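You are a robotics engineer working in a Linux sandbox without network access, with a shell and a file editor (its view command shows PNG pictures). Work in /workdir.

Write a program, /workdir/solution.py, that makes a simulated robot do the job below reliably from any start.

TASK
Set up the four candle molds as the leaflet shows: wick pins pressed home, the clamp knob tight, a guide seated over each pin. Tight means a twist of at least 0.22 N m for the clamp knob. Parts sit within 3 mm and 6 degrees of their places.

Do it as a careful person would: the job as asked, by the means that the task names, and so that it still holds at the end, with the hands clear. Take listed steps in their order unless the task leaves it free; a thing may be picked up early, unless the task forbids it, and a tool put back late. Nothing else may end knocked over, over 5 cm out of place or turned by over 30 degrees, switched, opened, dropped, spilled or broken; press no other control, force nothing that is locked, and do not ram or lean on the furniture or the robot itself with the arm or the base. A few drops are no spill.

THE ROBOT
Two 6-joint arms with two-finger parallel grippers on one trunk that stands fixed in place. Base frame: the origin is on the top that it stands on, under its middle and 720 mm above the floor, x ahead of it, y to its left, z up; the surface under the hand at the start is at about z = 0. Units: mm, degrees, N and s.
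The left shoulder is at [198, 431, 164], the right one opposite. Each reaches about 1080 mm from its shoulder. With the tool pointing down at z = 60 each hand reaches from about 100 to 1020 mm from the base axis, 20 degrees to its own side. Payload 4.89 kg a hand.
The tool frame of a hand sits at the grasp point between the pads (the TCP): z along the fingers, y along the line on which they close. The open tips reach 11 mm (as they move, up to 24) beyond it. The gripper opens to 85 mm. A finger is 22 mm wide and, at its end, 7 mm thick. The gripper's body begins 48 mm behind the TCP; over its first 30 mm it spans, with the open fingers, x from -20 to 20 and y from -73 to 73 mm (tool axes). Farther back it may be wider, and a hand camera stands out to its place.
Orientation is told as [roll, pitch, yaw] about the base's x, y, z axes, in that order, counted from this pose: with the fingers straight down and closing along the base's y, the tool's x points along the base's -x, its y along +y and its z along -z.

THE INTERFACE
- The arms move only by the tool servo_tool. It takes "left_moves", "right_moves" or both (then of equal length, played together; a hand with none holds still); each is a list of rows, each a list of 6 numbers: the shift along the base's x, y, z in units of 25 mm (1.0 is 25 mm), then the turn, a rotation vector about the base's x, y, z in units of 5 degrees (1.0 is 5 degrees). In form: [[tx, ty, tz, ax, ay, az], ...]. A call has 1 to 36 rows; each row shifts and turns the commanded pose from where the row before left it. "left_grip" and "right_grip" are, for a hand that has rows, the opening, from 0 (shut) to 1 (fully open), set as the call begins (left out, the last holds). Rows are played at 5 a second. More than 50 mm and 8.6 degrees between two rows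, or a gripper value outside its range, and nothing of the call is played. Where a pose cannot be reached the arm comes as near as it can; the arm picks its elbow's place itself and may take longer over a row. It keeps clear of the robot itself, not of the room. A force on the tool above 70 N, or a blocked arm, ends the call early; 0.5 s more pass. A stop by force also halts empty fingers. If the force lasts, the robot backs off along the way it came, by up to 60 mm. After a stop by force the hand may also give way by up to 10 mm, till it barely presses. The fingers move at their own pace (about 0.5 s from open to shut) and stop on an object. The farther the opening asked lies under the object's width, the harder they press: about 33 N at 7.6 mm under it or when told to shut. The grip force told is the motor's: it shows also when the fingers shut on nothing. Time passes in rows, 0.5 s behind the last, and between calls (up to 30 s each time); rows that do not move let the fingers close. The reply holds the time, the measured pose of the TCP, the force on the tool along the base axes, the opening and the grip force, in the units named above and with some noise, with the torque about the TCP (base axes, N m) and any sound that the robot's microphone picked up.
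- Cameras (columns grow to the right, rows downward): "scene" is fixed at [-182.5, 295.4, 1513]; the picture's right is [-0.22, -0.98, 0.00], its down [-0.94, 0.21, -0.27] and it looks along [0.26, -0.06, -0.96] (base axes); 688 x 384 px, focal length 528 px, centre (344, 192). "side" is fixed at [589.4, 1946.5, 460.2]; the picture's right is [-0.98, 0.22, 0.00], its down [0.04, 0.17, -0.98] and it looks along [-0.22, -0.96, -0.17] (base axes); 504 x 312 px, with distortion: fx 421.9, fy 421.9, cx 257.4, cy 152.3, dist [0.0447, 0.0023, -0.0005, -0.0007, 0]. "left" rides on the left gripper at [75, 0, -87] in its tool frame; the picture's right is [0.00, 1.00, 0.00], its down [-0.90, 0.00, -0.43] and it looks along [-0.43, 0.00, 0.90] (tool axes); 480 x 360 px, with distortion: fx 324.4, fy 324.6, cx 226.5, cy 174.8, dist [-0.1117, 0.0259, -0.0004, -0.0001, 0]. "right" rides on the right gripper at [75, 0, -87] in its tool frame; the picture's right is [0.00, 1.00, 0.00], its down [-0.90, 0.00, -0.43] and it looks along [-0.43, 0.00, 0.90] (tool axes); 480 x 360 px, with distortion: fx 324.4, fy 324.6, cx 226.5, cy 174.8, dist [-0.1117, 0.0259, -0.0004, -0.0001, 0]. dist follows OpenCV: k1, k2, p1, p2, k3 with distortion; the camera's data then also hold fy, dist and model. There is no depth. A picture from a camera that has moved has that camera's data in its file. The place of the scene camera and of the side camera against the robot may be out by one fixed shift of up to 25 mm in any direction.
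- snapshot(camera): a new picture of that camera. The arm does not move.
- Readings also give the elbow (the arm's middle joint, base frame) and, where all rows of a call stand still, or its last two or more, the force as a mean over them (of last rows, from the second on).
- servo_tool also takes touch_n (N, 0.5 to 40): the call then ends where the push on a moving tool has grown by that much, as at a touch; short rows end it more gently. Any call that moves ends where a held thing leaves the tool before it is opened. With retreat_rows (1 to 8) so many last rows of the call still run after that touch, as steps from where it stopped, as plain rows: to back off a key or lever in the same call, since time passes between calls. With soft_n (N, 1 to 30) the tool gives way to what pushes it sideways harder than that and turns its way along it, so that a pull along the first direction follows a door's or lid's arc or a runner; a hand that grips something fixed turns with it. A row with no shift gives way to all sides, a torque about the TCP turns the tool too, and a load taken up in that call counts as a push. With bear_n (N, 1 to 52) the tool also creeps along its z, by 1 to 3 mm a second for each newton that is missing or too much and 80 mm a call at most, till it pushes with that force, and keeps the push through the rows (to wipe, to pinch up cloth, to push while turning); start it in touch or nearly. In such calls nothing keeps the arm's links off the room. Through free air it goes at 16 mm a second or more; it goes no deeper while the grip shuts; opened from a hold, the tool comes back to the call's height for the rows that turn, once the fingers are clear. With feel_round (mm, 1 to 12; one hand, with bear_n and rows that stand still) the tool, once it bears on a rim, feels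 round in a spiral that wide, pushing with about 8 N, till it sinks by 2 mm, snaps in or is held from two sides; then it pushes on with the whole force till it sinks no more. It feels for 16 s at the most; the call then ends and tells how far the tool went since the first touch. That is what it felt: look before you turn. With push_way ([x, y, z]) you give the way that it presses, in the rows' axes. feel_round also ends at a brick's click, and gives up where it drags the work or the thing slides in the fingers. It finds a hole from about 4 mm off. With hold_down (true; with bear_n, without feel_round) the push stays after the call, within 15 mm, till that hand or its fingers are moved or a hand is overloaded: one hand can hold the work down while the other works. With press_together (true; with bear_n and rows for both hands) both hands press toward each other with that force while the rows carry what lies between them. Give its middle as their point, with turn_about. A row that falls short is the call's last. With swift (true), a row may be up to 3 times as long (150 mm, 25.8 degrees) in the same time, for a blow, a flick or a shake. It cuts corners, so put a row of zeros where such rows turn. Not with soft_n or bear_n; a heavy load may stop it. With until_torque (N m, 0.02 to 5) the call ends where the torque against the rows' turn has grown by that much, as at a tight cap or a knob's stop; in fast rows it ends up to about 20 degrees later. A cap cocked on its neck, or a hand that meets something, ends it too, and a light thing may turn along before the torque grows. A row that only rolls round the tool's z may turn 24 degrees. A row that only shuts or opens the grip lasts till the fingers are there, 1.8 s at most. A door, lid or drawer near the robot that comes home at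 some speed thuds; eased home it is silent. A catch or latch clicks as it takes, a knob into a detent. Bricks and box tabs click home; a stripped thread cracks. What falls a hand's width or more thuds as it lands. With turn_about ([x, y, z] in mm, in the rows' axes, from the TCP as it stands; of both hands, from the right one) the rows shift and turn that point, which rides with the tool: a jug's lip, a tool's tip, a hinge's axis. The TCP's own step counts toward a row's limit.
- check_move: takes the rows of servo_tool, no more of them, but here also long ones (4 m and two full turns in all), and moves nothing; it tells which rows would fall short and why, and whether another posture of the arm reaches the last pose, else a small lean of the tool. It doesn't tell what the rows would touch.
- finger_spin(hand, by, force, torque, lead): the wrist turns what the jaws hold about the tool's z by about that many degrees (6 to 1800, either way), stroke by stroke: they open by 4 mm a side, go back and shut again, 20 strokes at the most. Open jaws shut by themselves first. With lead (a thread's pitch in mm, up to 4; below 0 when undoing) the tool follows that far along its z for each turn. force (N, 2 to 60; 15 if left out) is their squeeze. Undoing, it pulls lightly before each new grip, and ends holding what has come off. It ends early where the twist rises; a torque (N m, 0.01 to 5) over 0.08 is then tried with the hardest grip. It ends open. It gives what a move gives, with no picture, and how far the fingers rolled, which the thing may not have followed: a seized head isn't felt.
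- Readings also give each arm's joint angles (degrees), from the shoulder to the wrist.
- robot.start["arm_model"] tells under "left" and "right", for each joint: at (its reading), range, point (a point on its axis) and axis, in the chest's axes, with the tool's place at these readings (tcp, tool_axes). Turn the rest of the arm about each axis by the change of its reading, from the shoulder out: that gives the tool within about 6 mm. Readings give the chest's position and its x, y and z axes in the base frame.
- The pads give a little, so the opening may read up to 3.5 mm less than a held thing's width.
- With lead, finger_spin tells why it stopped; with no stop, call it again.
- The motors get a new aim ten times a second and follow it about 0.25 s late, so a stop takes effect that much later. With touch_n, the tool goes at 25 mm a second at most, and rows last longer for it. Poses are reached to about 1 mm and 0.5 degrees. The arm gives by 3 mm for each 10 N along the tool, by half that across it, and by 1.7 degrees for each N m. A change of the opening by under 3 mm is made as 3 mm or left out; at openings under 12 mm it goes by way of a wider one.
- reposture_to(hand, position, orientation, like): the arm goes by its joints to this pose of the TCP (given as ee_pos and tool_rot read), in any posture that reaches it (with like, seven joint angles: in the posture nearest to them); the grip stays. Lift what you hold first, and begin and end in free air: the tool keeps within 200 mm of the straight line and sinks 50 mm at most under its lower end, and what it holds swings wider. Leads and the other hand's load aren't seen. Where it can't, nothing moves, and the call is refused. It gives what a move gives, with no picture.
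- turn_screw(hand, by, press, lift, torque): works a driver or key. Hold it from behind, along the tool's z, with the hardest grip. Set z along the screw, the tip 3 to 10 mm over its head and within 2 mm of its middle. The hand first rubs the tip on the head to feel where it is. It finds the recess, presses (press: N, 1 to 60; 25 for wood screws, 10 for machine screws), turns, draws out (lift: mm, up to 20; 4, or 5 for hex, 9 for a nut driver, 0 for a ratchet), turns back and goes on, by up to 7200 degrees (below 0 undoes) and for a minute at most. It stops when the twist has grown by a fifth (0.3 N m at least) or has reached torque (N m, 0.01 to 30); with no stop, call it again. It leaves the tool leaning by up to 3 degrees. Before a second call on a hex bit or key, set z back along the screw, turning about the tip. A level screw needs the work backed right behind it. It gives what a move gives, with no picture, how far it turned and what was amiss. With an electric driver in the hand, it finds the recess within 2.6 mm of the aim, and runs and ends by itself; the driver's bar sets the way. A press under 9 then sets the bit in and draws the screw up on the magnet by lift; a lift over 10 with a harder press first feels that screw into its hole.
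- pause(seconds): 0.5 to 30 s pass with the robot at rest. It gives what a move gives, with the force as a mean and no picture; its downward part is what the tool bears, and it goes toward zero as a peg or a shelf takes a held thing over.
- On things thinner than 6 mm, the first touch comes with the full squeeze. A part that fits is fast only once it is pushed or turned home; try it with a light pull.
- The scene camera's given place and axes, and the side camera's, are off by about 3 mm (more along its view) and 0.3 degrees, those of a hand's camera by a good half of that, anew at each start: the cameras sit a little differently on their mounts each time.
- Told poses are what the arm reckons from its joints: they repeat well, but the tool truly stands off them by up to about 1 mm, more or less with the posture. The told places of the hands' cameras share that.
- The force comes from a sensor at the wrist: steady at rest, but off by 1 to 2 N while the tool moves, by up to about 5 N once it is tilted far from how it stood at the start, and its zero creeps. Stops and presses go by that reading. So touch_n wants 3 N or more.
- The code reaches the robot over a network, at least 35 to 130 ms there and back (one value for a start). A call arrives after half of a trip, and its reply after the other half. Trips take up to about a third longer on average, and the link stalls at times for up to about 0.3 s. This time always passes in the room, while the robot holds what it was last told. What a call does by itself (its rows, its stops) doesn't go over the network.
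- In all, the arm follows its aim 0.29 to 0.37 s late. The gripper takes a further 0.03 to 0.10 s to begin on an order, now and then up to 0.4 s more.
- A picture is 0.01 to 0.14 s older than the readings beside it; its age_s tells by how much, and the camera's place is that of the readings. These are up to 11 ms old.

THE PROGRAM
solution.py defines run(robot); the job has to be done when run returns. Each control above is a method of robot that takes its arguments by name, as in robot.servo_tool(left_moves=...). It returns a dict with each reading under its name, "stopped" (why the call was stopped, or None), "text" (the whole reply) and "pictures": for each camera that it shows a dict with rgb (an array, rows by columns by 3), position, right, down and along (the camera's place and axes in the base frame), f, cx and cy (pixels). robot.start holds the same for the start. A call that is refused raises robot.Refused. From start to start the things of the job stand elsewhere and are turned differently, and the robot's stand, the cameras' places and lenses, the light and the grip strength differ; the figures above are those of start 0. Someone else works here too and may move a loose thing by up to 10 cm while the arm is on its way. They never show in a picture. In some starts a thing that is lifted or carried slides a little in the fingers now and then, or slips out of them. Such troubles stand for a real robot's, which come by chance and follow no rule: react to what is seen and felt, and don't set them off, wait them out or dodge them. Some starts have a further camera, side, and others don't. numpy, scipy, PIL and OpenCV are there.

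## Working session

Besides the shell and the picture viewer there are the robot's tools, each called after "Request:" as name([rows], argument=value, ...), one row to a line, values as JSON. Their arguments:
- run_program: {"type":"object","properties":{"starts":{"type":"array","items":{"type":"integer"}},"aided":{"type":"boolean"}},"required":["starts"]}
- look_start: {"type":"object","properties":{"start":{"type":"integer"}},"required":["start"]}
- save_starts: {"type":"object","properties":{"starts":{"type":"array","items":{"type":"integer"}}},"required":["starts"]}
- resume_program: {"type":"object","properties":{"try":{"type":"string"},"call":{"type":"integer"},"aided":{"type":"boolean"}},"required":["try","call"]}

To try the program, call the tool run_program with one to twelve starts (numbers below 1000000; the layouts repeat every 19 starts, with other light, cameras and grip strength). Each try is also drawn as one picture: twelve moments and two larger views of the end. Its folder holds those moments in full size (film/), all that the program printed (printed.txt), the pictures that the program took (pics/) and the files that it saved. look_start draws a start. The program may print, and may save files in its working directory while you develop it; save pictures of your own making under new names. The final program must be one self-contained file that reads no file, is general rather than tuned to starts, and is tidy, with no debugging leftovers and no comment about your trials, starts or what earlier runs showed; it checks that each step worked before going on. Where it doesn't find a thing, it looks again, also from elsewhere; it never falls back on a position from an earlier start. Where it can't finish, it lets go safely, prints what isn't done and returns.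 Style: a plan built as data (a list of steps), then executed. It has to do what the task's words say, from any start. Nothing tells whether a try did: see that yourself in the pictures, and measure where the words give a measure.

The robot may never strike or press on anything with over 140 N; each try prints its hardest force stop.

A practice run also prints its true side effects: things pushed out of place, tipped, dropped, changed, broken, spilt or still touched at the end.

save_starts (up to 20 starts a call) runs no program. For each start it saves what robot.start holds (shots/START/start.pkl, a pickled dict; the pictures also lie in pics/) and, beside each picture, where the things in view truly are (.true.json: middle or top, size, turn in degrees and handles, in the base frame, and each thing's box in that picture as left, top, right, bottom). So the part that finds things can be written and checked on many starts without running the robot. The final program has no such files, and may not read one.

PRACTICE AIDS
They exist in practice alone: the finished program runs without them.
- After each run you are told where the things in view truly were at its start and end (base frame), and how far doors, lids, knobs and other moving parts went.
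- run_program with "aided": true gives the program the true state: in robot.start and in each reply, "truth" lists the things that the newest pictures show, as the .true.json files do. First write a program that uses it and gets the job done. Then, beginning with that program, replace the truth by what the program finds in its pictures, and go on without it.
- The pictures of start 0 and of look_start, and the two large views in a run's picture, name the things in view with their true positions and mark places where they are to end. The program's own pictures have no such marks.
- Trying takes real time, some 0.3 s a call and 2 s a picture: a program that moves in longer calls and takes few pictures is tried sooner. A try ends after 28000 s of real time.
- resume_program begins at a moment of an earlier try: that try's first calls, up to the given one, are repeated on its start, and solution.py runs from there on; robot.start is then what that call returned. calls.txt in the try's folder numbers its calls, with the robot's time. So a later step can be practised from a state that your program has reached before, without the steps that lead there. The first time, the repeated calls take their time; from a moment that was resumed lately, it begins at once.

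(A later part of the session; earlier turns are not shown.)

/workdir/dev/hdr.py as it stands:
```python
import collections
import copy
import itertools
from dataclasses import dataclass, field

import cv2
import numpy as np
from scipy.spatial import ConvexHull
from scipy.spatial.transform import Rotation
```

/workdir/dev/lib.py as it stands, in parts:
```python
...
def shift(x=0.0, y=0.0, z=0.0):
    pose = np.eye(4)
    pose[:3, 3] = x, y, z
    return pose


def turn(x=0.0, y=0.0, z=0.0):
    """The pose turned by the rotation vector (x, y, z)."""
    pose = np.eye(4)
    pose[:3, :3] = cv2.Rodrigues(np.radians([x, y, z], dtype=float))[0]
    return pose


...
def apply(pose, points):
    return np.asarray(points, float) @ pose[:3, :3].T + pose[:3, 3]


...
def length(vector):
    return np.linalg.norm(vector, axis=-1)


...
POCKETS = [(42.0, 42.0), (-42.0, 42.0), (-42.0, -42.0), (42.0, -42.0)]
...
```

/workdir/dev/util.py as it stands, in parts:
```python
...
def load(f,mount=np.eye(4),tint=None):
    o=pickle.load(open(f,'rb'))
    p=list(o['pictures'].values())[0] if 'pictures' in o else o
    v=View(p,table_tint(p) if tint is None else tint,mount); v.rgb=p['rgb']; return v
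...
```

```bash
cd /workdir/dev; python3 - <<'E'
from util import *
for n in range(19):
    tr={}
    for f in glob.glob(f'/workdir/shots/{n}/pics/*.true.json'):
        d=json.load(open(f)); d=d if isinstance(d,list) else d.get('things',d)
        for t in d: tr[(t['name'],tuple(t['centre']))]=t
    B=[t for t in tr.values() if t['name']=='mold base']; P=[t['centre'][:2] for t in tr.values() if t['name']=='wick pin']; Lf=[t['centre'][:2]+[t['yaw']] for t in tr.values() if t['name']=='leaflet']
    st=pickle.load(open(f'/workdir/shots/{n}/start.pkl','rb')); ax=[np.add(st['arm_model'][a]['point'][0],st['chest position'])[:2] for a in('left','right')]
    s=''
    if B:
        b=shift(*B[0]['centre'][:2])@turn(z=B[0]['yaw']); pk=apply(b,[(x,y,0) for x,y in POCKETS])[:,:2]
        s='base %s yaw %d pin-dist %s'%(B[0]['centre'][:2],B[0]['yaw'],[int(length(pk-a).min()) for a in ax])
    print(n,s,'pins',P,[int(length(np.array(P)-a).min()) for a in ax] if P else '',Lf,[a.round().tolist() for a in ax] if n<2 else '',np.round(st['left_ee_pos']),np.round(st['right_ee_pos']))
E
```

```text
0 base [285.0, 202.0] yaw -94 pin-dist [254, 610] pins [[285.0, 8.0], [285.0, -32.0]] [469, 448] [] [[60.0, 420.0], [60.0, -420.0]] [163. 804. 403.] [385.  50. 311.]
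1 base [393.0, -41.0] yaw -71 pin-dist [517, 447] pins []  [[654.0, -2.0, -90.0]] [[60.0, 420.0], [60.0, -420.0]] [560. 316. 306.] [ 506. -243.  398.]
2 base [309.0, 125.0] yaw 90 pin-dist [326, 544] pins [[261.0, -63.0], [275.0, -100.0]] [523, 385] []  [451. 434. 392.] [388. -20. 375.]
3 base [275.0, 107.0] yaw -87 pin-dist [322, 513] pins [[308.0, -72.0], [301.0, -111.0]] [551, 391] []  [387. 519. 364.] [388.  24. 345.]
4 base [275.0, 200.0] yaw -90 pin-dist [248, 603] pins [[228.0, 64.0], [222.0, 24.0]] [393, 472] []  [299. 764. 338.] [385.  50. 379.]
5 base [275.0, 200.0] yaw -90 pin-dist [248, 603] pins [[257.0, 57.0], [272.0, 20.0]] [412, 488] []  [ 90. 769. 279.] [ 653. -282.  279.]
6 base [270.0, 192.0] yaw -83 pin-dist [251, 591] pins []  []  [165. 805. 377.] [ 653. -282.  272.]
7 base [217.0, 222.0] yaw 6 pin-dist [194, 607] pins [[211.0, -64.0]] [506, 386] []  [166. 806. 335.] [468.  80. 370.]
8 base [362.0, 0.0] yaw 179 pin-dist [458, 458] pins [[142.0, -126.0], [154.0, -164.0]] [552, 272] []  [527. 192. 392.] [ 541. -282.  336.]
9 base [275.0, 200.0] yaw -90 pin-dist [248, 603] pins [[256.0, 55.0], [263.0, 16.0]] [414, 481] []  [322. 349. 366.] [387.  37. 324.]
10 base [276.0, -112.0] yaw -90 pin-dist [519, 317] pins [[280.0, -259.0]] [713, 272] []  [468.  80. 391.] [ 592. -444.  377.]
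11 base [289.0, -183.0] yaw -95 pin-dist [589, 270] pins [[291.0, -397.0], [288.0, -437.0]] [849, 228] []  [385. -45. 300.] [ 350. -504.  364.]
12 base [265.0, 235.0] yaw -86 pin-dist [216, 632] pins [[198.0, -1.0]] [443, 440] []  [350. 500. 328.] [473.  31. 402.]
13 base [196.0, 124.0] yaw 178 pin-dist [270, 511] pins [[218.0, -8.0], [229.0, -46.0]] [456, 410] []  [315. 788. 315.] [388.  11. 372.]
14 base [275.0, 0.0] yaw -90 pin-dist [415, 415] pins [[229.0, -145.0], [225.0, -225.0]] [589, 255] []  [537. 163. 350.] [ 518. -216.  332.]
15 base [271.0, -11.0] yaw -87 pin-dist [425, 402] pins [[131.0, -82.0], [132.0, -122.0]] [507, 306] []  [485. 282. 375.] [ 535. -168.  320.]
16 base [218.0, -88.0] yaw -91 pin-dist [479, 312] pins [[283.0, -238.0], [284.0, -358.0]] [694, 232] []  [464. 100. 404.] [ 502. -325.  394.]
17 base [395.0, 135.0] yaw -89 pin-dist [380, 590] pins [[230.0, 27.0], [232.0, -13.0]] [428, 441] []  [456. 465. 349.] [ 654. -282.  272.]
18 base [299.0, 201.0] yaw 7 pin-dist [264, 608] pins [[281.0, 50.0]] [431, 519] []  [375. 534. 301.] [ 654. -282.  301.]
```

```bash
cd /workdir; ls; wc -l src/*; cat dev/build.sh; cat dev/devlog.py
```

```text
dev
pics
runs
shots
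solution.py
src
start0
  157 src/00_geometry.py
  115 src/10_kinematics.py
  327 src/20_vision.py
  185 src/30_parts.py
  199 src/40_arms.py
  103 src/50_finding.py
  127 src/60_bench.py
  143 src/65_search.py
  213 src/70_handling.py
  112 src/80_fitting.py
   59 src/90_plan.py
 1740 total
#!/bin/bash
# usage: build.sh [final] [extra files...]
cd /workdir
python3 - "$@" <<'PY'
import sys,glob
parts=[open(f).read().strip('\n') for f in sorted(glob.glob('src/*.py'))]
head=open('dev/hdr.py').read().strip('\n')
body='\n\n\n'.join(parts)+'\n'
lib=head+'\n\n\n'+open('dev/devlog.py').read()+'\n\n'+body
open('dev/lib.py','w').write(lib)
if sys.argv[1:]==['final']:
    open('solution.py','w').write(head+'\n\n\n'+''.join(l for l in body.splitlines(True) if not l.rstrip().endswith('#dev')))
else:
    open('solution.py','w').write(lib+''.join('\n\n'+open(f).read() for f in sys.argv[1:]))
PY
import pickle, time, sys
np.set_printoptions(suppress=True, precision=2)
LOG = dict(file=None, n=0, t0=time.time(), level=1)
def desc(p):
    r = Rotation.from_matrix(p[:3, :3]).as_euler('xyz', degrees=True)
    return '(%.1f %.1f %.1f | %.1f %.1f %.1f)' % (*p[:3, 3], *r)
def log(*a, level=1):
    if LOG['file']: print(*a, file=LOG['file'], flush=True)
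    elif level <= LOG['level']: print(*a)
def clock(bench): return '%.0f real %.0f cpu %.0f' % (max(a.reply['clock'] for a in bench.arms), time.time() - LOG['t0'], time.process_time())
def start_log(bench):
    if getattr(bench.robot, 'offline', False): return
    LOG['file'] = open('log.txt', 'w'); LOG['t0'] = time.time()
    import builtins
    globals()['print'] = lambda *a, **k: builtins.print(*a, **k) if 'file' in k else (builtins.print(*a), builtins.print('!!', *a, file=LOG['file'], flush=True))
def snap(bench):
    ix = {id(t): i for i, t in enumerate(bench.things)}
    return dict(things=[(t.kind.name, t.state, ix.get(id(t.carrier)), t.relative, t.site) for t in bench.things], leaflet=bench.leaflet,
                arms=[dict(pose=a.pose, opening=a.opening, tint=a.tint, mount=a.mount, grip=a.grip, held=ix.get(id(a.held)),
                           hold=a.hold and a.hold.__dict__, calibrated=a.calibrated) for a in bench.arms])
def keep(bench, arm, view, picture):
    if getattr(bench.robot, 'offline', False): return
    LOG['n'] += 1
    pic = dict(picture); pic['rgb'] = cv2.imencode('.png', picture['rgb'])[1]
    pickle.dump(dict(picture=pic, arm=arm.name, state=snap(bench)), open('v%03d.pkl' % LOG['n'], 'wb'))
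    log('  [v%03d %s]' % (LOG['n'], arm.name))
```

```bash
cd /workdir; cat src/00_geometry.py src/10_kinematics.py
```

```text
# ---------------------------------------------------------------------------
# Geometry. Poses are 4 x 4 matrices in mm; angles are in degrees.
# ---------------------------------------------------------------------------

UP = np.array([0.0, 0.0, 1.0])
TOOL_DOWN = np.diag([-1.0, 1.0, -1.0, 1.0])


def shift(x=0.0, y=0.0, z=0.0):
    pose = np.eye(4)
    pose[:3, 3] = x, y, z
    return pose


def turn(x=0.0, y=0.0, z=0.0):
    """The pose turned by the rotation vector (x, y, z)."""
    pose = np.eye(4)
    pose[:3, :3] = cv2.Rodrigues(np.radians([x, y, z], dtype=float))[0]
    return pose


def inverse(pose):
    return np.linalg.inv(pose)


def apply(pose, points):
    return np.asarray(points, float) @ pose[:3, :3].T + pose[:3, 3]


def place_of(pose):
    return pose[..., :3, 3]


def yaw_of(pose):
    return np.degrees(np.arctan2(pose[1, 0], pose[0, 0]))


def tilt_of(pose):
    return np.degrees(np.arccos(np.clip(pose[2, 2], -1.0, 1.0)))


def rotation_between(start, end):
    """The rotation vector, in base axes, that leads from one pose to another."""
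    return Rotation.from_matrix(end[:3, :3] @ start[:3, :3].T).as_rotvec(degrees=True)


def wrap(angle, period=360.0):
    return (angle + period / 2) % period - period / 2


def length(vector):
    return np.linalg.norm(vector, axis=-1)


def apart(first, second):
    """The level distance between two poses."""
    return float(length((place_of(first) - place_of(second))[:2]))


def aligned(pose, like, period):
    """The pose turned about its z by the multiple of a period, or by any angle if that is 0, that is most like another."""
    off = inverse(pose) @ like
    angle = np.degrees(np.arctan2(off[1, 0] - off[0, 1], off[0, 0] + off[1, 1]))
    return pose @ turn(z=angle - wrap(angle, period) if period else angle)


def tool_at(x, y, z, yaw=0.0, lean=0.0):
    """A tool pose; lean swings the tool about the line on which the fingers close."""
    return shift(x, y, z) @ turn(z=yaw) @ turn(y=lean) @ TOOL_DOWN


def straight(start, end):
    """A leg: the function that gives the poses at shares of the way, here of the straight one."""
    offset, rotation = place_of(end) - place_of(start), rotation_between(start, end)

    def leg(shares):
        poses = np.tile(np.eye(4), (len(shares), 1, 1))
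        poses[:, :3, :3] = Rotation.from_rotvec(np.outer(shares, rotation), degrees=True).as_matrix() @ start[:3, :3]
        poses[:, :3, 3] = place_of(start) + np.outer(shares, offset)
        return poses
    return leg


def along(leg, step, swing, eased=False):
    """Poses on a leg, both ends included, no more than step and swing apart."""
    probe = leg(np.linspace(0.0, 1.0, 13))
    cosines = (np.einsum("nij,nij->n", probe[1:, :3, :3], probe[:-1, :3, :3]) - 1) / 2
    effort = 12 * max(length(np.diff(place_of(probe), axis=0)).max() / step,
                      np.degrees(np.arccos(np.clip(cosines.min(), -1, 1))) / swing)
    shares = np.linspace(0.0, 1.0, max(1, int(np.ceil(effort * (1.5 if eased else 1.0)))) + 1)
    return leg(shares * shares * (3 - 2 * shares) if eased else shares)


def circle(radius, z, x=0.0, y=0.0, corners=40):
    angle = np.arange(corners) * 2 * np.pi / corners
    return np.c_[x + radius * np.cos(angle), y + radius * np.sin(angle), np.full(corners, float(z))]


def drum(radius, low, high, top_radius=None, x=0.0, y=0.0):
    return np.r_[circle(radius, low, x, y), circle(top_radius or radius, high, x, y)]


def brick(xs, ys, zs):
    return np.array([(x, y, z) for z in zs for x in xs for y in ys], float)


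def beads(start, end, radius, count):
    """A row of spheres (x, y, z, radius)."""
    return np.c_[np.linspace(start, end, count), np.full(count, float(radius))]


@dataclass
class Block:
    """An obstacle: a box around its pose's origin, widened in its own x and y by a radius."""
    pose: np.ndarray
    half: tuple
    radius: float = 0.0

    @property
    def corners(self):
        return apply(self.pose, brick((-1, 1), (-1, 1), (-1, 1)) * np.add(self.half, (self.radius, self.radius, 0)))


def block(pose, xs, ys, zs, radius=0.0):
    spans = np.array([xs, ys, zs], float)
    return Block(pose @ shift(*spans.mean(1)), tuple((spans[:, 1] - spans[:, 0]) / 2), radius)


def post(pose, radius, low, high):
    return block(pose, (0, 0), (0, 0), (low, high), radius)


def gap_to_blocks(spheres, blocks, horizon=60.0):
    """The least distance between spheres (..., 4) and blocks, up to the horizon."""
    spheres = spheres.reshape(-1, 4)
    least = horizon
    for item in blocks:
        extent = np.abs(item.pose[:3, :3]) @ (np.array(item.half) + [item.radius, item.radius, 0.0])
        near = spheres[spheres[:, 2] - spheres[:, 3] < item.pose[2, 3] + extent[2] + least]
        near = near[(np.abs(near[:, :2] - item.pose[:2, 3]) - near[:, 3:] < extent[:2] + least).all(1)]
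        if len(near):
            out = np.abs((near[:, :3] - item.pose[:3, 3]) @ item.pose[:3, :3]) - item.half
            side = length(np.maximum(out[:, :2], 0)) + np.minimum(out[:, :2].max(1), 0) - item.radius
            both = np.c_[side, out[:, 2]]
            gaps = length(np.maximum(both, 0)) + np.minimum(both.max(1), 0) - near[:, 3]
            least = min(least, gaps.min())
            if least < 0:
                break
    return least


def gap_between(first, second):
    """The least distance between two sets of spheres (..., n, 4), for each leading index."""
    offsets = first[..., :, None, :3] - second[..., None, :, :3]
    return (length(offsets) - first[..., :, None, 3] - second[..., None, :, 3]).min((-1, -2))


# ---------------------------------------------------------------------------
# The arms. A posture is (heading, reach, height, pitch, roll, twist): the
# first joint, the wrist's place in the arm's plane, the tool's lean within
# and out of that plane, and the last joint. The left arm mirrors the right.
# ---------------------------------------------------------------------------

UPPER_ARM, FOREARM, WRIST_ASIDE, WRIST_AHEAD, WRIST_TO_TCP = 425.0, 392.0, 134.0, 100.0, 242.0
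JOINT_RANGES = np.array([(-165, -90, 20, -60, -62, -171), (165, 107, 161, 265, 62, 171)])
FULL_OPENING = 85.0


def tip_depth(opening):
    """How far the finger tips reach beyond the TCP at this opening."""
    return float(np.sqrt(57.0 ** 2 - (opening / 2 - 5.0) ** 2)) - 32.5


def hand_spheres(opening):
    """Spheres in the tool frame that cover the fingers, the gripper's body and its camera."""
    tip, inner = tip_depth(opening), opening / 2
    rows = [beads((0, 0, -128), (0, 0, -100), 41, 2), beads((0, -24, -70), (0, 24, -70), 25, 3),
            beads((82, 0, -103), (82, 0, -103), 27, 1), beads((45, 0, -128), (62, 0, -118), 15, 2)]
    for side in (-1, 1):
        for out, back, radius, count in ((3.5, 3.5, 4, 4), (5, 12, 5, 3), (7, 22, 7.5, 2), (9, 34, 9, 2),
                                         (11, 46, 12, 2), (22, 52, 10, 2)):
            edge = (11 if back < 40 else 17) - radius + 0.5
            y = side * (inner + out)
            rows.append(beads((-edge, y, tip - back), (edge, y, tip - back), radius, count))
        knuckle = side * (44 + 0.18 * opening)
        rows.append(beads((-7, knuckle, -62), (7, knuckle, -62), 16, 2))
        rows.append(beads((-5, knuckle * 0.9, -84), (5, knuckle * 0.9, -84), 17, 2))
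    return np.vstack(rows)


def carried(poses, spheres):
    """Spheres given in the tool frame, at each of the tool poses."""
    centres = np.einsum("nij,kj->nki", poses[:, :3, :3], spheres[:, :3]) + poses[:, None, :3, 3]
    return np.concatenate([centres, np.broadcast_to(spheres[:, 3:], centres.shape[:2] + (1,))], 2)


class Kinematics:
    def __init__(self, shoulder):
        self.shoulder = np.array(shoulder, float)
        self.mirror = np.array([1.0, -np.sign(shoulder[1]), 1.0])

    def postures(self, poses):
        """The postures for tool poses; NaN where the wrist is too near the first axis."""
        poses = np.reshape(poses, (-1, 4, 4))
        tool_x, tool_z = poses[:, :3, 0] * self.mirror, poses[:, :3, 2] * self.mirror
        wrist = (place_of(poses) - self.shoulder) * self.mirror - WRIST_TO_TCP * tool_z
        square = (wrist[:, :2] ** 2).sum(1) - WRIST_ASIDE ** 2
        reach = np.sqrt(np.where(square > 0, square, np.nan))
        heading = np.arctan2(wrist[:, 1], wrist[:, 0]) - np.arctan2(WRIST_ASIDE, reach)
        ahead, aside = self._plane(heading)
        link = np.cross(tool_z, aside)
        link /= length(link)[:, None]
        pitch = np.arctan2(-link[:, 2], (link * ahead).sum(1))
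        roll = -np.arcsin(np.clip((tool_z * aside).sum(1), -1, 1))
        twist = np.arctan2((tool_x * np.cross(link, tool_z)).sum(1), -(tool_x * link).sum(1))
        return np.c_[wrap(np.degrees(heading)), reach, wrist[:, 2], np.degrees(np.c_[pitch, roll, twist])]

    @staticmethod
    def _plane(heading):
        cos, sin = np.cos(heading), np.sin(heading)
        return np.c_[cos, sin, 0 * cos], np.c_[-sin, cos, 0 * cos]

    def _frames(self, postures):
        heading, pitch, roll, twist = np.radians(postures[:, [0, 3, 4, 5]]).T[:, :, None]
        ahead, aside = self._plane(heading[:, 0])
        link = np.cos(pitch) * ahead - np.sin(pitch) * UP
        tool_z = -np.cos(roll) * (np.sin(pitch) * ahead + np.cos(pitch) * UP) - np.sin(roll) * aside
        tool_x = -np.cos(twist) * link + np.sin(twist) * np.cross(link, tool_z)
        wrist = postures[:, 1:2] * ahead + postures[:, 2:3] * UP + WRIST_ASIDE * aside
        return ahead, aside, link, tool_x, tool_z, wrist

    def poses(self, postures):
        _, _, _, tool_x, tool_z, wrist = self._frames(np.reshape(postures, (-1, 6)))
        poses = np.tile(np.eye(4), (len(wrist), 1, 1))
        poses[:, :3, 0], poses[:, :3, 2] = tool_x * self.mirror, tool_z * self.mirror
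        poses[:, :3, 1] = np.cross(poses[:, :3, 2], poses[:, :3, 0])
        poses[:, :3, 3] = (wrist + WRIST_TO_TCP * tool_z) * self.mirror + self.shoulder
        return poses

    def links(self, postures, checked=True):
        """Spheres (postures, n, 4) on the column, upper arm, forearm and wrist; None beyond the joints."""
        postures = np.reshape(postures, (-1, 6))
        if not np.isfinite(postures).all():
            return None
        ahead, aside, link, _, tool_z, wrist = self._frames(postures)
        end = wrist - WRIST_AHEAD * link - WRIST_ASIDE * aside
        out, high = (end * ahead).sum(1), end[:, 2]
        bend = np.arccos(np.clip((out ** 2 + high ** 2 - UPPER_ARM ** 2 - FOREARM ** 2)
                                 / (2 * UPPER_ARM * FOREARM), -1, 1))
        lift = np.arctan2(out, high) - np.arctan2(FOREARM * np.sin(bend), UPPER_ARM + FOREARM * np.cos(bend))
        joints = np.c_[postures[:, 0], np.degrees(np.c_[lift, bend, lift + bend]), postures[:, 4:]]
        joints[:, 3] -= postures[:, 3]
        if checked and ((joints < JOINT_RANGES[0]) | (joints > JOINT_RANGES[1])).any():
            return None
        elbow = UPPER_ARM * (np.sin(lift)[:, None] * ahead + np.cos(lift)[:, None] * UP)
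        zero = 0 * elbow

        def rod(start, stop, radius, count):
            centres = np.linspace(start, stop, count, axis=1) * self.mirror + self.shoulder
            return np.concatenate([centres, np.full(centres.shape[:2] + (1,), float(radius))], 2)

        return {
            "column": rod(zero - 130 * UP, zero + 15 * UP, 62, 5),
            "upper arm": np.concatenate([rod(75 * aside, 145 * aside, 62, 3),
                                         rod(138 * aside, elbow + 138 * aside, 51, 11)[:, 1:-1],
                                         rod(elbow + 15 * aside, elbow + 145 * aside, 62, 4)], 1),
            "forearm": rod(elbow + 7 * aside, end + 7 * aside, 42, 11)[:, 1:],
            "wrist": np.concatenate([rod(end - 15 * aside, end + 100 * aside, 42, 4),
                                     rod(wrist - 115 * link, wrist - 35 * link, 42, 3),
                                     rod(wrist - 15 * tool_z, wrist + 75 * tool_z, 42, 3)], 1)}
```

```bash
cd /workdir; cat src/20_vision.py
```

```text
# ---------------------------------------------------------------------------
# Pictures, and fitting a shape's edges to them.
# ---------------------------------------------------------------------------

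# Weights on a picture's colours, once these are divided by the table's colour.
CHANNELS = {"dark": (-1 / 3, -1 / 3, -1 / 3), "light": (1 / 3, 1 / 3, 1 / 3), "either": (1 / 3, 1 / 3, 1 / 3),
            "red": (1, -1, 0), "yellow": (0.5, 0.5, -1), "green": (-1, 1, 0), "wood": (1, 0, -1),
            "paper": (0, 0, 1), "shaded": (1 / 9, 1 / 9, 1 / 9)}
TABLE_TINT = np.array([0.05, -0.205])


def ramp(values, start, end):
    return np.clip((values - start) / (end - start), 0.0, 1.0)


def coolness(red, blue, light):
    """How much bluer than the table a pixel is, beyond what glare makes it."""
    return blue - red - 0.1 * ramp(light, 1.0, 1.3)


# How much a pixel looks like a material, from its red and blue tints and its brightness.
MATERIALS = {
    "table": lambda red, blue, light: (ramp(np.hypot(red, blue), 0.2, 0.14) * ramp(light, 0.3, 0.45)
                                       * ramp(coolness(red, blue, light), 0.07, 0.02)),
    "red": lambda red, blue, light: ramp(red, 0.42, 0.62),
    "yellow": lambda red, blue, light: ramp(blue + 1.5 * red, -0.14, -0.28) * ramp(red, -0.2, -0.1),
    "green": lambda red, blue, light: ramp(red, -0.22, -0.38) * ramp(blue, 0.05, -0.05),
    "slate": lambda red, blue, light: ramp(blue - red, 0.2, 0.32) * ramp(blue, 0.05, 0.12),
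    "black": lambda red, blue, light: ramp(light, 0.52, 0.38) * ramp(abs(red), 0.4, 0.3),
    "wood": lambda red, blue, light: ramp(red - blue, 0.22, 0.36) * ramp(abs(blue + 1.5 * red - 0.2), 0.45, 0.3),
    "metal": lambda red, blue, light: (ramp(coolness(red, blue, light), 0.02, 0.07)
                                       * ramp(blue - red, 0.34, 0.24) * ramp(light, 0.3, 0.45)),
    "hollow": lambda red, blue, light: ramp(light, 0.8, 0.5) * ramp(abs(blue - red), 0.36, 0.24),
    "paper": lambda red, blue, light: ramp(blue - red, 0.06, 0.12) * ramp(light, 0.55, 0.7)}


def camera_pose(picture):
    left, _, right = np.linalg.svd(np.array([picture["right"], picture["down"], picture["along"]], float).T)
    pose = shift(*picture["position"])
    pose[:3, :3] = left @ right
    return pose


def tints_of(colours):
    """The logarithms of red and blue against green, which shade leaves alone."""
    return np.log((colours[..., ::2] + 0.02) / (colours[..., 1:2] + 0.02))


def table_tint(picture):
    """The commonest bright beige of a picture, which is the table under this camera's cast."""
    colours = cv2.blur(picture["rgb"].astype(np.float32) / 170, (5, 5))[::3, ::3].reshape(-1, 3)
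    tints = tints_of(colours[colours.mean(1) > 0.5])
    tint = TABLE_TINT
    for width in (0.16, 0.1, 0.06, 0.04):
        near = tints[length(tints - tint) < width]
        tint = np.median(near, 0) if len(near) > 50 else tint
    return tint


class View:
    """A picture with its camera, its colours taken against the table's."""

    def __init__(self, picture, tint, mount=np.eye(4)):
        self.pose = camera_pose(picture) @ mount
        self.focal = np.array([picture["f"], picture.get("fy", picture["f"])], float)
        self.centre = np.array([picture["cx"], picture["cy"]], float)
        self.distortion = np.array(picture.get("dist", np.zeros(5)), float)
        colours = picture["rgb"].astype(np.float32) / (170 * np.exp([tint[0], 0, tint[1]])).astype(np.float32)
        coarse = cv2.blur(colours, (3, 3))[::3, ::3]
        table = coarse.mean(2)[(length(tints_of(coarse)) < 0.06) & (coarse.mean(2) > 0.45)]
        self.colours = colours / np.float32(np.percentile(table, 60) if len(table) > 200 else 1.0)
        self.size = np.array(colours.shape[1::-1])
        self.blind = np.zeros(colours.shape[:2], np.uint8)
        self.materials = {}

    @property
    def eye(self):
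        return place_of(self.pose)

    def channel(self, name):
        return self.colours @ np.array(CHANNELS[name], np.float32)

    def material(self, name):
        if name not in self.materials:
            colours = cv2.GaussianBlur(self.colours, (0, 0), 0.7)
            self.materials[name] = MATERIALS[name](*np.moveaxis(tints_of(colours), 2, 0), colours.mean(2))
        return self.materials[name]

    def local(self, points):
        return (np.asarray(points, float) - self.eye) @ self.pose[:3, :3]

    def lens(self, local):
        """Pixels of points in the camera's frame; what is far outside the field stays outside."""
        flat = local[..., :2] / np.maximum(local[..., 2:], 1e-3)
        flat = flat / np.maximum(length(flat)[..., None] / 3.0, 1.0)
        x, y = flat[..., 0], flat[..., 1]
        k1, k2, p1, p2, k3 = self.distortion
        r = np.minimum(x * x + y * y, 2.0)
        gain = 1 + r * (k1 + r * (k2 + r * k3))
        return np.stack([x * gain + 2 * p1 * x * y + p2 * (r + 2 * x * x),
                         y * gain + p1 * (r + 2 * y * y) + 2 * p2 * x * y], -1) * self.focal + self.centre

    def pixels(self, points):
        return self.lens(self.local(points))

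    def on_level(self, pixels, z):
        """Where the rays of pixels meet the height z; NaN for those that don't."""
        matrix = np.array([[self.focal[0], 0, self.centre[0]], [0, self.focal[1], self.centre[1]], [0, 0, 1]])
        flat = cv2.undistortPoints(np.reshape(pixels, (-1, 1, 2)).astype(float), matrix, self.distortion)[:, 0]
        rays = np.c_[flat, np.ones(len(flat))] @ self.pose[:3, :3].T
        return self.eye + rays * ((z - self.eye[2]) / np.where(rays[:, 2] < -0.05, rays[:, 2], np.nan))[:, None]

    def shows(self, pixels, border=3):
        inside = ((pixels >= border) & (pixels < self.size - 1 - border)).all(-1)
        columns, rows = np.moveaxis(np.clip(pixels, 0, self.size - 1).round().astype(int), -1, 0)
        return inside & (self.blind[rows, columns] == 0)

    def read(self, image, pixels):
        """An image's values at pixels (rows, columns, 2), between its own."""
        return cv2.remap(image, pixels.astype(np.float32), None, cv2.INTER_CUBIC, borderMode=cv2.BORDER_REPLICATE)

    def silhouette(self, bodies, grow=0):
        """The mask of convex bodies, each given by its corners in the base frame."""
        mask = np.zeros_like(self.blind)
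        for corners in bodies:
            local = self.local(corners)
            local = local[local[:, 2] > 10]
            if len(local) >= 3:
                flat = np.c_[local[:, :2] / local[:, 2:], np.ones(len(local))]
                hull = flat[cv2.convexHull(flat[:, :2].astype(np.float32), returnPoints=False)[:, 0]]
                outline = np.linspace(hull, np.roll(hull, -1, 0), 6, endpoint=False, axis=1).reshape(-1, 3)
                cv2.fillPoly(mask, [np.round(self.lens(outline) * 8).astype(np.int32)], 1, shift=3)
        return cv2.dilate(mask, np.ones((2 * grow + 1,) * 2, np.uint8)) if grow else mask

    def without(self, mask):
        """The same picture with more of it left out."""
        view = copy.copy(self)
        view.blind = self.blind | mask
        return view


class Solid:
    """A convex body; its outline stands out in the channel, or it only hides things."""

    def __init__(self, corners, channel=None):
        self.corners, self.channel = np.asarray(corners, float), channel
        self.planes = np.unique(ConvexHull(self.corners).equations.round(5), axis=0)

    def entered(self, eye, points, inset):
        """How far along the rays from the eye to the points the body begins; inf where they miss it."""
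        room = -(self.planes[:, :3] @ eye + self.planes[:, 3] + inset)
        slope = (points - eye) @ self.planes[:, :3].T
        share = room / np.where(np.abs(slope) < 1e-9, 1e-9, slope)
        first = np.where(slope < 0, share, -np.inf).max(1)
        return np.where(first < np.where(slope >= 0, share, np.inf).min(1), first, np.inf)


@dataclass
class Rim:
    """A level circle whose inside stands out in a channel, or only where it is seen through the bore's other end."""
    radius: float
    centre: tuple
    channel: str
    other_end: float = None

    @property
    def corners(self):
        return circle(self.radius, self.centre[2], *self.centre[:2])

    def in_sight(self, eye, points):
        if self.other_end is None:
            return np.ones(len(points), bool)
        crossing = eye + (points - eye) * (self.other_end - eye[2]) / (self.centre[2] - eye[2])
        return length(crossing[:, :2] - self.centre[:2]) < self.radius


def bore(radius, x, y, low, high, channel):
    return [Rim(radius, (x, y, low), channel, high), Rim(radius, (x, y, high), channel, low)]


@dataclass
class Shape:
    solids: list
    rims: list = field(default_factory=list)

    def __add__(self, other):
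        return Shape(self.solids + other.solids, self.rims + other.rims)

    def moved(self, pose):
        """The shape at a pose; for its rims' sake, that has to be an upright one."""
        rise = pose[2, 3]
        return Shape([Solid(apply(pose, solid.corners), solid.channel) for solid in self.solids],
                     [Rim(rim.radius, apply(pose, rim.centre), rim.channel, rim.other_end and rim.other_end + rise)
                      for rim in self.rims])

    def hiding(self):
        """The shape without edges of its own."""
        return Shape([Solid(solid.corners) for solid in self.solids])

    def bodies(self, pose):
        return [apply(pose, solid.corners) for solid in self.solids]

    def mask(self, pose, view, grow=3):
        """What it hides of a picture."""
        mask = view.silhouette(self.bodies(pose), grow)
        bores = [rim for rim in self.rims if rim.other_end is not None]
        for ends in zip(bores[::2], bores[1::2]):
            through = np.minimum(*(view.silhouette([apply(pose, rim.corners)]) for rim in ends))
            mask &= 1 - cv2.erode(through, np.ones((2 * grow + 1,) * 2, np.uint8))
        return mask

    def edges(self, pose, view, spacing=3.0):
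        """For each outline and rim: points on its visible stretches, their tangents (own frame), its channel."""
        eye = apply(inverse(pose), view.eye)
        for owner in [solid for solid in self.solids if solid.channel] + self.rims:
            corners, is_rim = owner.corners, isinstance(owner, Rim)
            local = view.local(apply(pose, corners))
            if local[:, 2].min() < 15:
                continue
            flat = (local[:, :2] / local[:, 2:] * view.focal).astype(np.float32)
            order = np.arange(len(flat)) if is_rim else cv2.convexHull(flat, returnPoints=False)[:, 0]
            if cv2.contourArea(flat[order], oriented=True) < 0:
                order = order[::-1]
            following = np.roll(order, -1)
            spans = length(flat[following] - flat[order]).astype(float)
            ends = np.cumsum(spans)
            marks = np.arange(spacing / 2, ends[-1], max(spacing, ends[-1] / 400))
            side = np.searchsorted(ends, marks)
            tangents = (corners[following] - corners[order])[side]
            points = corners[following][side] - tangents * ((ends[side] - marks) / spans[side])[:, None]
            keep = owner.in_sight(eye, points) if is_rim else np.ones(len(points), bool)
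            for solid in self.solids:
                if not is_rim and solid is not owner and solid.channel == owner.channel:
                    keep &= solid.entered(eye, points, -0.3) == np.inf
                elif solid is not owner and not (is_rim and owner.other_end is not None and solid.channel):
                    keep &= solid.entered(eye, points, 0.3) >= 0.999
            if keep.any():
                yield points[keep], tangents[keep], owner.channel


@dataclass
class Fit:
    pose: np.ndarray
    match: float            # the share of the visible edges that lie on the picture's edges
    seen: float             # the share of the edges that the pictures could show
    mount: np.ndarray       # the correction of the camera's place, where that was fitted too

    def good(self, match=0.6, seen=0.3):
        return self.match >= match and self.seen >= seen


def nearest_edges(shape, pose, view, reach):
    """Pairs the shape's edge points with the picture's edges within so many pixels across them."""
    found, total = [], 0
    steps = np.arange(-reach - 1.5, reach + 1.6, 0.5)
    for points, tangents, channel in shape.edges(pose, view):
        total += len(points)
        pixels = view.pixels(apply(pose, points))
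        keep = view.shows(pixels)
        if not keep.any():
            continue
        points, pixels = points[keep], pixels[keep]
        along = view.pixels(apply(pose, points + 1e-3 * tangents[keep])) - pixels
        along /= length(along)[:, None] + 1e-12
        outward = np.c_[along[:, 1], -along[:, 0]]
        image = view.channel(channel)
        across = pixels[:, None] + steps[:, None] * outward[:, None]
        profile = sum(view.read(image, across + aside * along[:, None]) for aside in (-1, 0, 1)) / 3
        drop = profile[:, :-2] - profile[:, 2:]
        drop = (drop[:, :-2] + 2 * drop[:, 1:-1] + drop[:, 2:]) / 4
        drop = np.abs(drop) if channel in ("either", "shaded") else drop
        peaks = (drop[:, 1:-1] >= drop[:, :-2]) & (drop[:, 1:-1] >= drop[:, 2:])
        merit = peaks * drop[:, 1:-1] * np.exp(-0.5 * (steps[3:-3] / reach) ** 2)
        best, rows = merit.argmax(1) + 1, np.arange(len(points))
        before, peak, after = drop[rows, best - 1], drop[rows, best], drop[rows, best + 1]
        offset = steps[best + 2] + 0.25 * (before - after) / np.minimum(before - 2 * peak + after, -1e-6)
        weight = np.where(merit.max(1) > 0, np.clip((peak - 0.008) / 0.04, 0, 1), 0)
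        found.append((points, pixels + outward * np.clip(offset, -reach, reach)[:, None], outward, weight))
    if not found:
        return np.zeros((0, 3)), np.zeros((0, 2)), np.zeros((0, 2)), np.zeros(0), total
    return (*map(np.concatenate, zip(*found)), total)


def fit_shape(shape, guess, views, slack, reaches=(8, 4, 2, 2), pivot=None, mount_slack=(0,) * 6):
    """Moves a shape till its edges lie on those of the pictures.

    slack says how far it may shift along and turn about the axes of pivot (by default the base's axes at
    the shape's origin); mount_slack the same for the camera on its mount.
    """
    pivot = shift(*place_of(guess)) if pivot is None else pivot
    relative = inverse(pivot) @ guess
    spread = np.array([*slack, *mount_slack, 0.3], float)
    free = np.nonzero(spread)[0]
    values = np.zeros(13)

    def state(values):
        return (pivot @ shift(*values[:3]) @ turn(*values[3:6]) @ relative,
                shift(*values[6:9]) @ turn(*values[9:12]))

    def misses(values, pairs):
        pose, mount = state(values)
        return np.concatenate([
            ((view.lens(apply(inverse(view.pose @ mount) @ pose, points)) - edges) * outward).sum(1) + values[12]
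            for view, (points, edges, outward, _, _) in zip(views, pairs)])

    for reach in reaches:
        pose, mount = state(values)
        remounted = [copy.copy(view) for view in views]
        for view in remounted:
            view.pose = view.pose @ mount
        pairs = [nearest_edges(shape, pose, view, reach) for view in remounted]
        strength = np.concatenate([pair[3] for pair in pairs])
        if strength.sum() < 5:
            return Fit(pose, 0.0, len(strength) / max(1, sum(pair[4] for pair in pairs)), mount)
        miss = misses(values, pairs)
        slopes = np.stack([(misses(values + 0.01 * np.eye(13)[i], pairs) - miss) / 0.01 for i in free], 1)
        step = np.zeros(len(free))
        for width in (1.0, 0.5, 0.3, 0.25, 0.25):
            weight = strength / (1 + ((miss + slopes @ step) / (reach * width)) ** 2)
            normal = slopes.T @ (slopes * weight[:, None]) + np.diag(spread[free] ** -2.0)
            step = -np.linalg.solve(normal, slopes.T @ (weight * miss) + values[free] / spread[free] ** 2)
        values[free] += step
    hits = (np.abs(misses(values, pairs)) < 1.0) & (strength > 0.15)
    pose, mount = state(values)
    return Fit(pose, float(hits.mean()), len(hits) / sum(pair[4] for pair in pairs), mount)
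```

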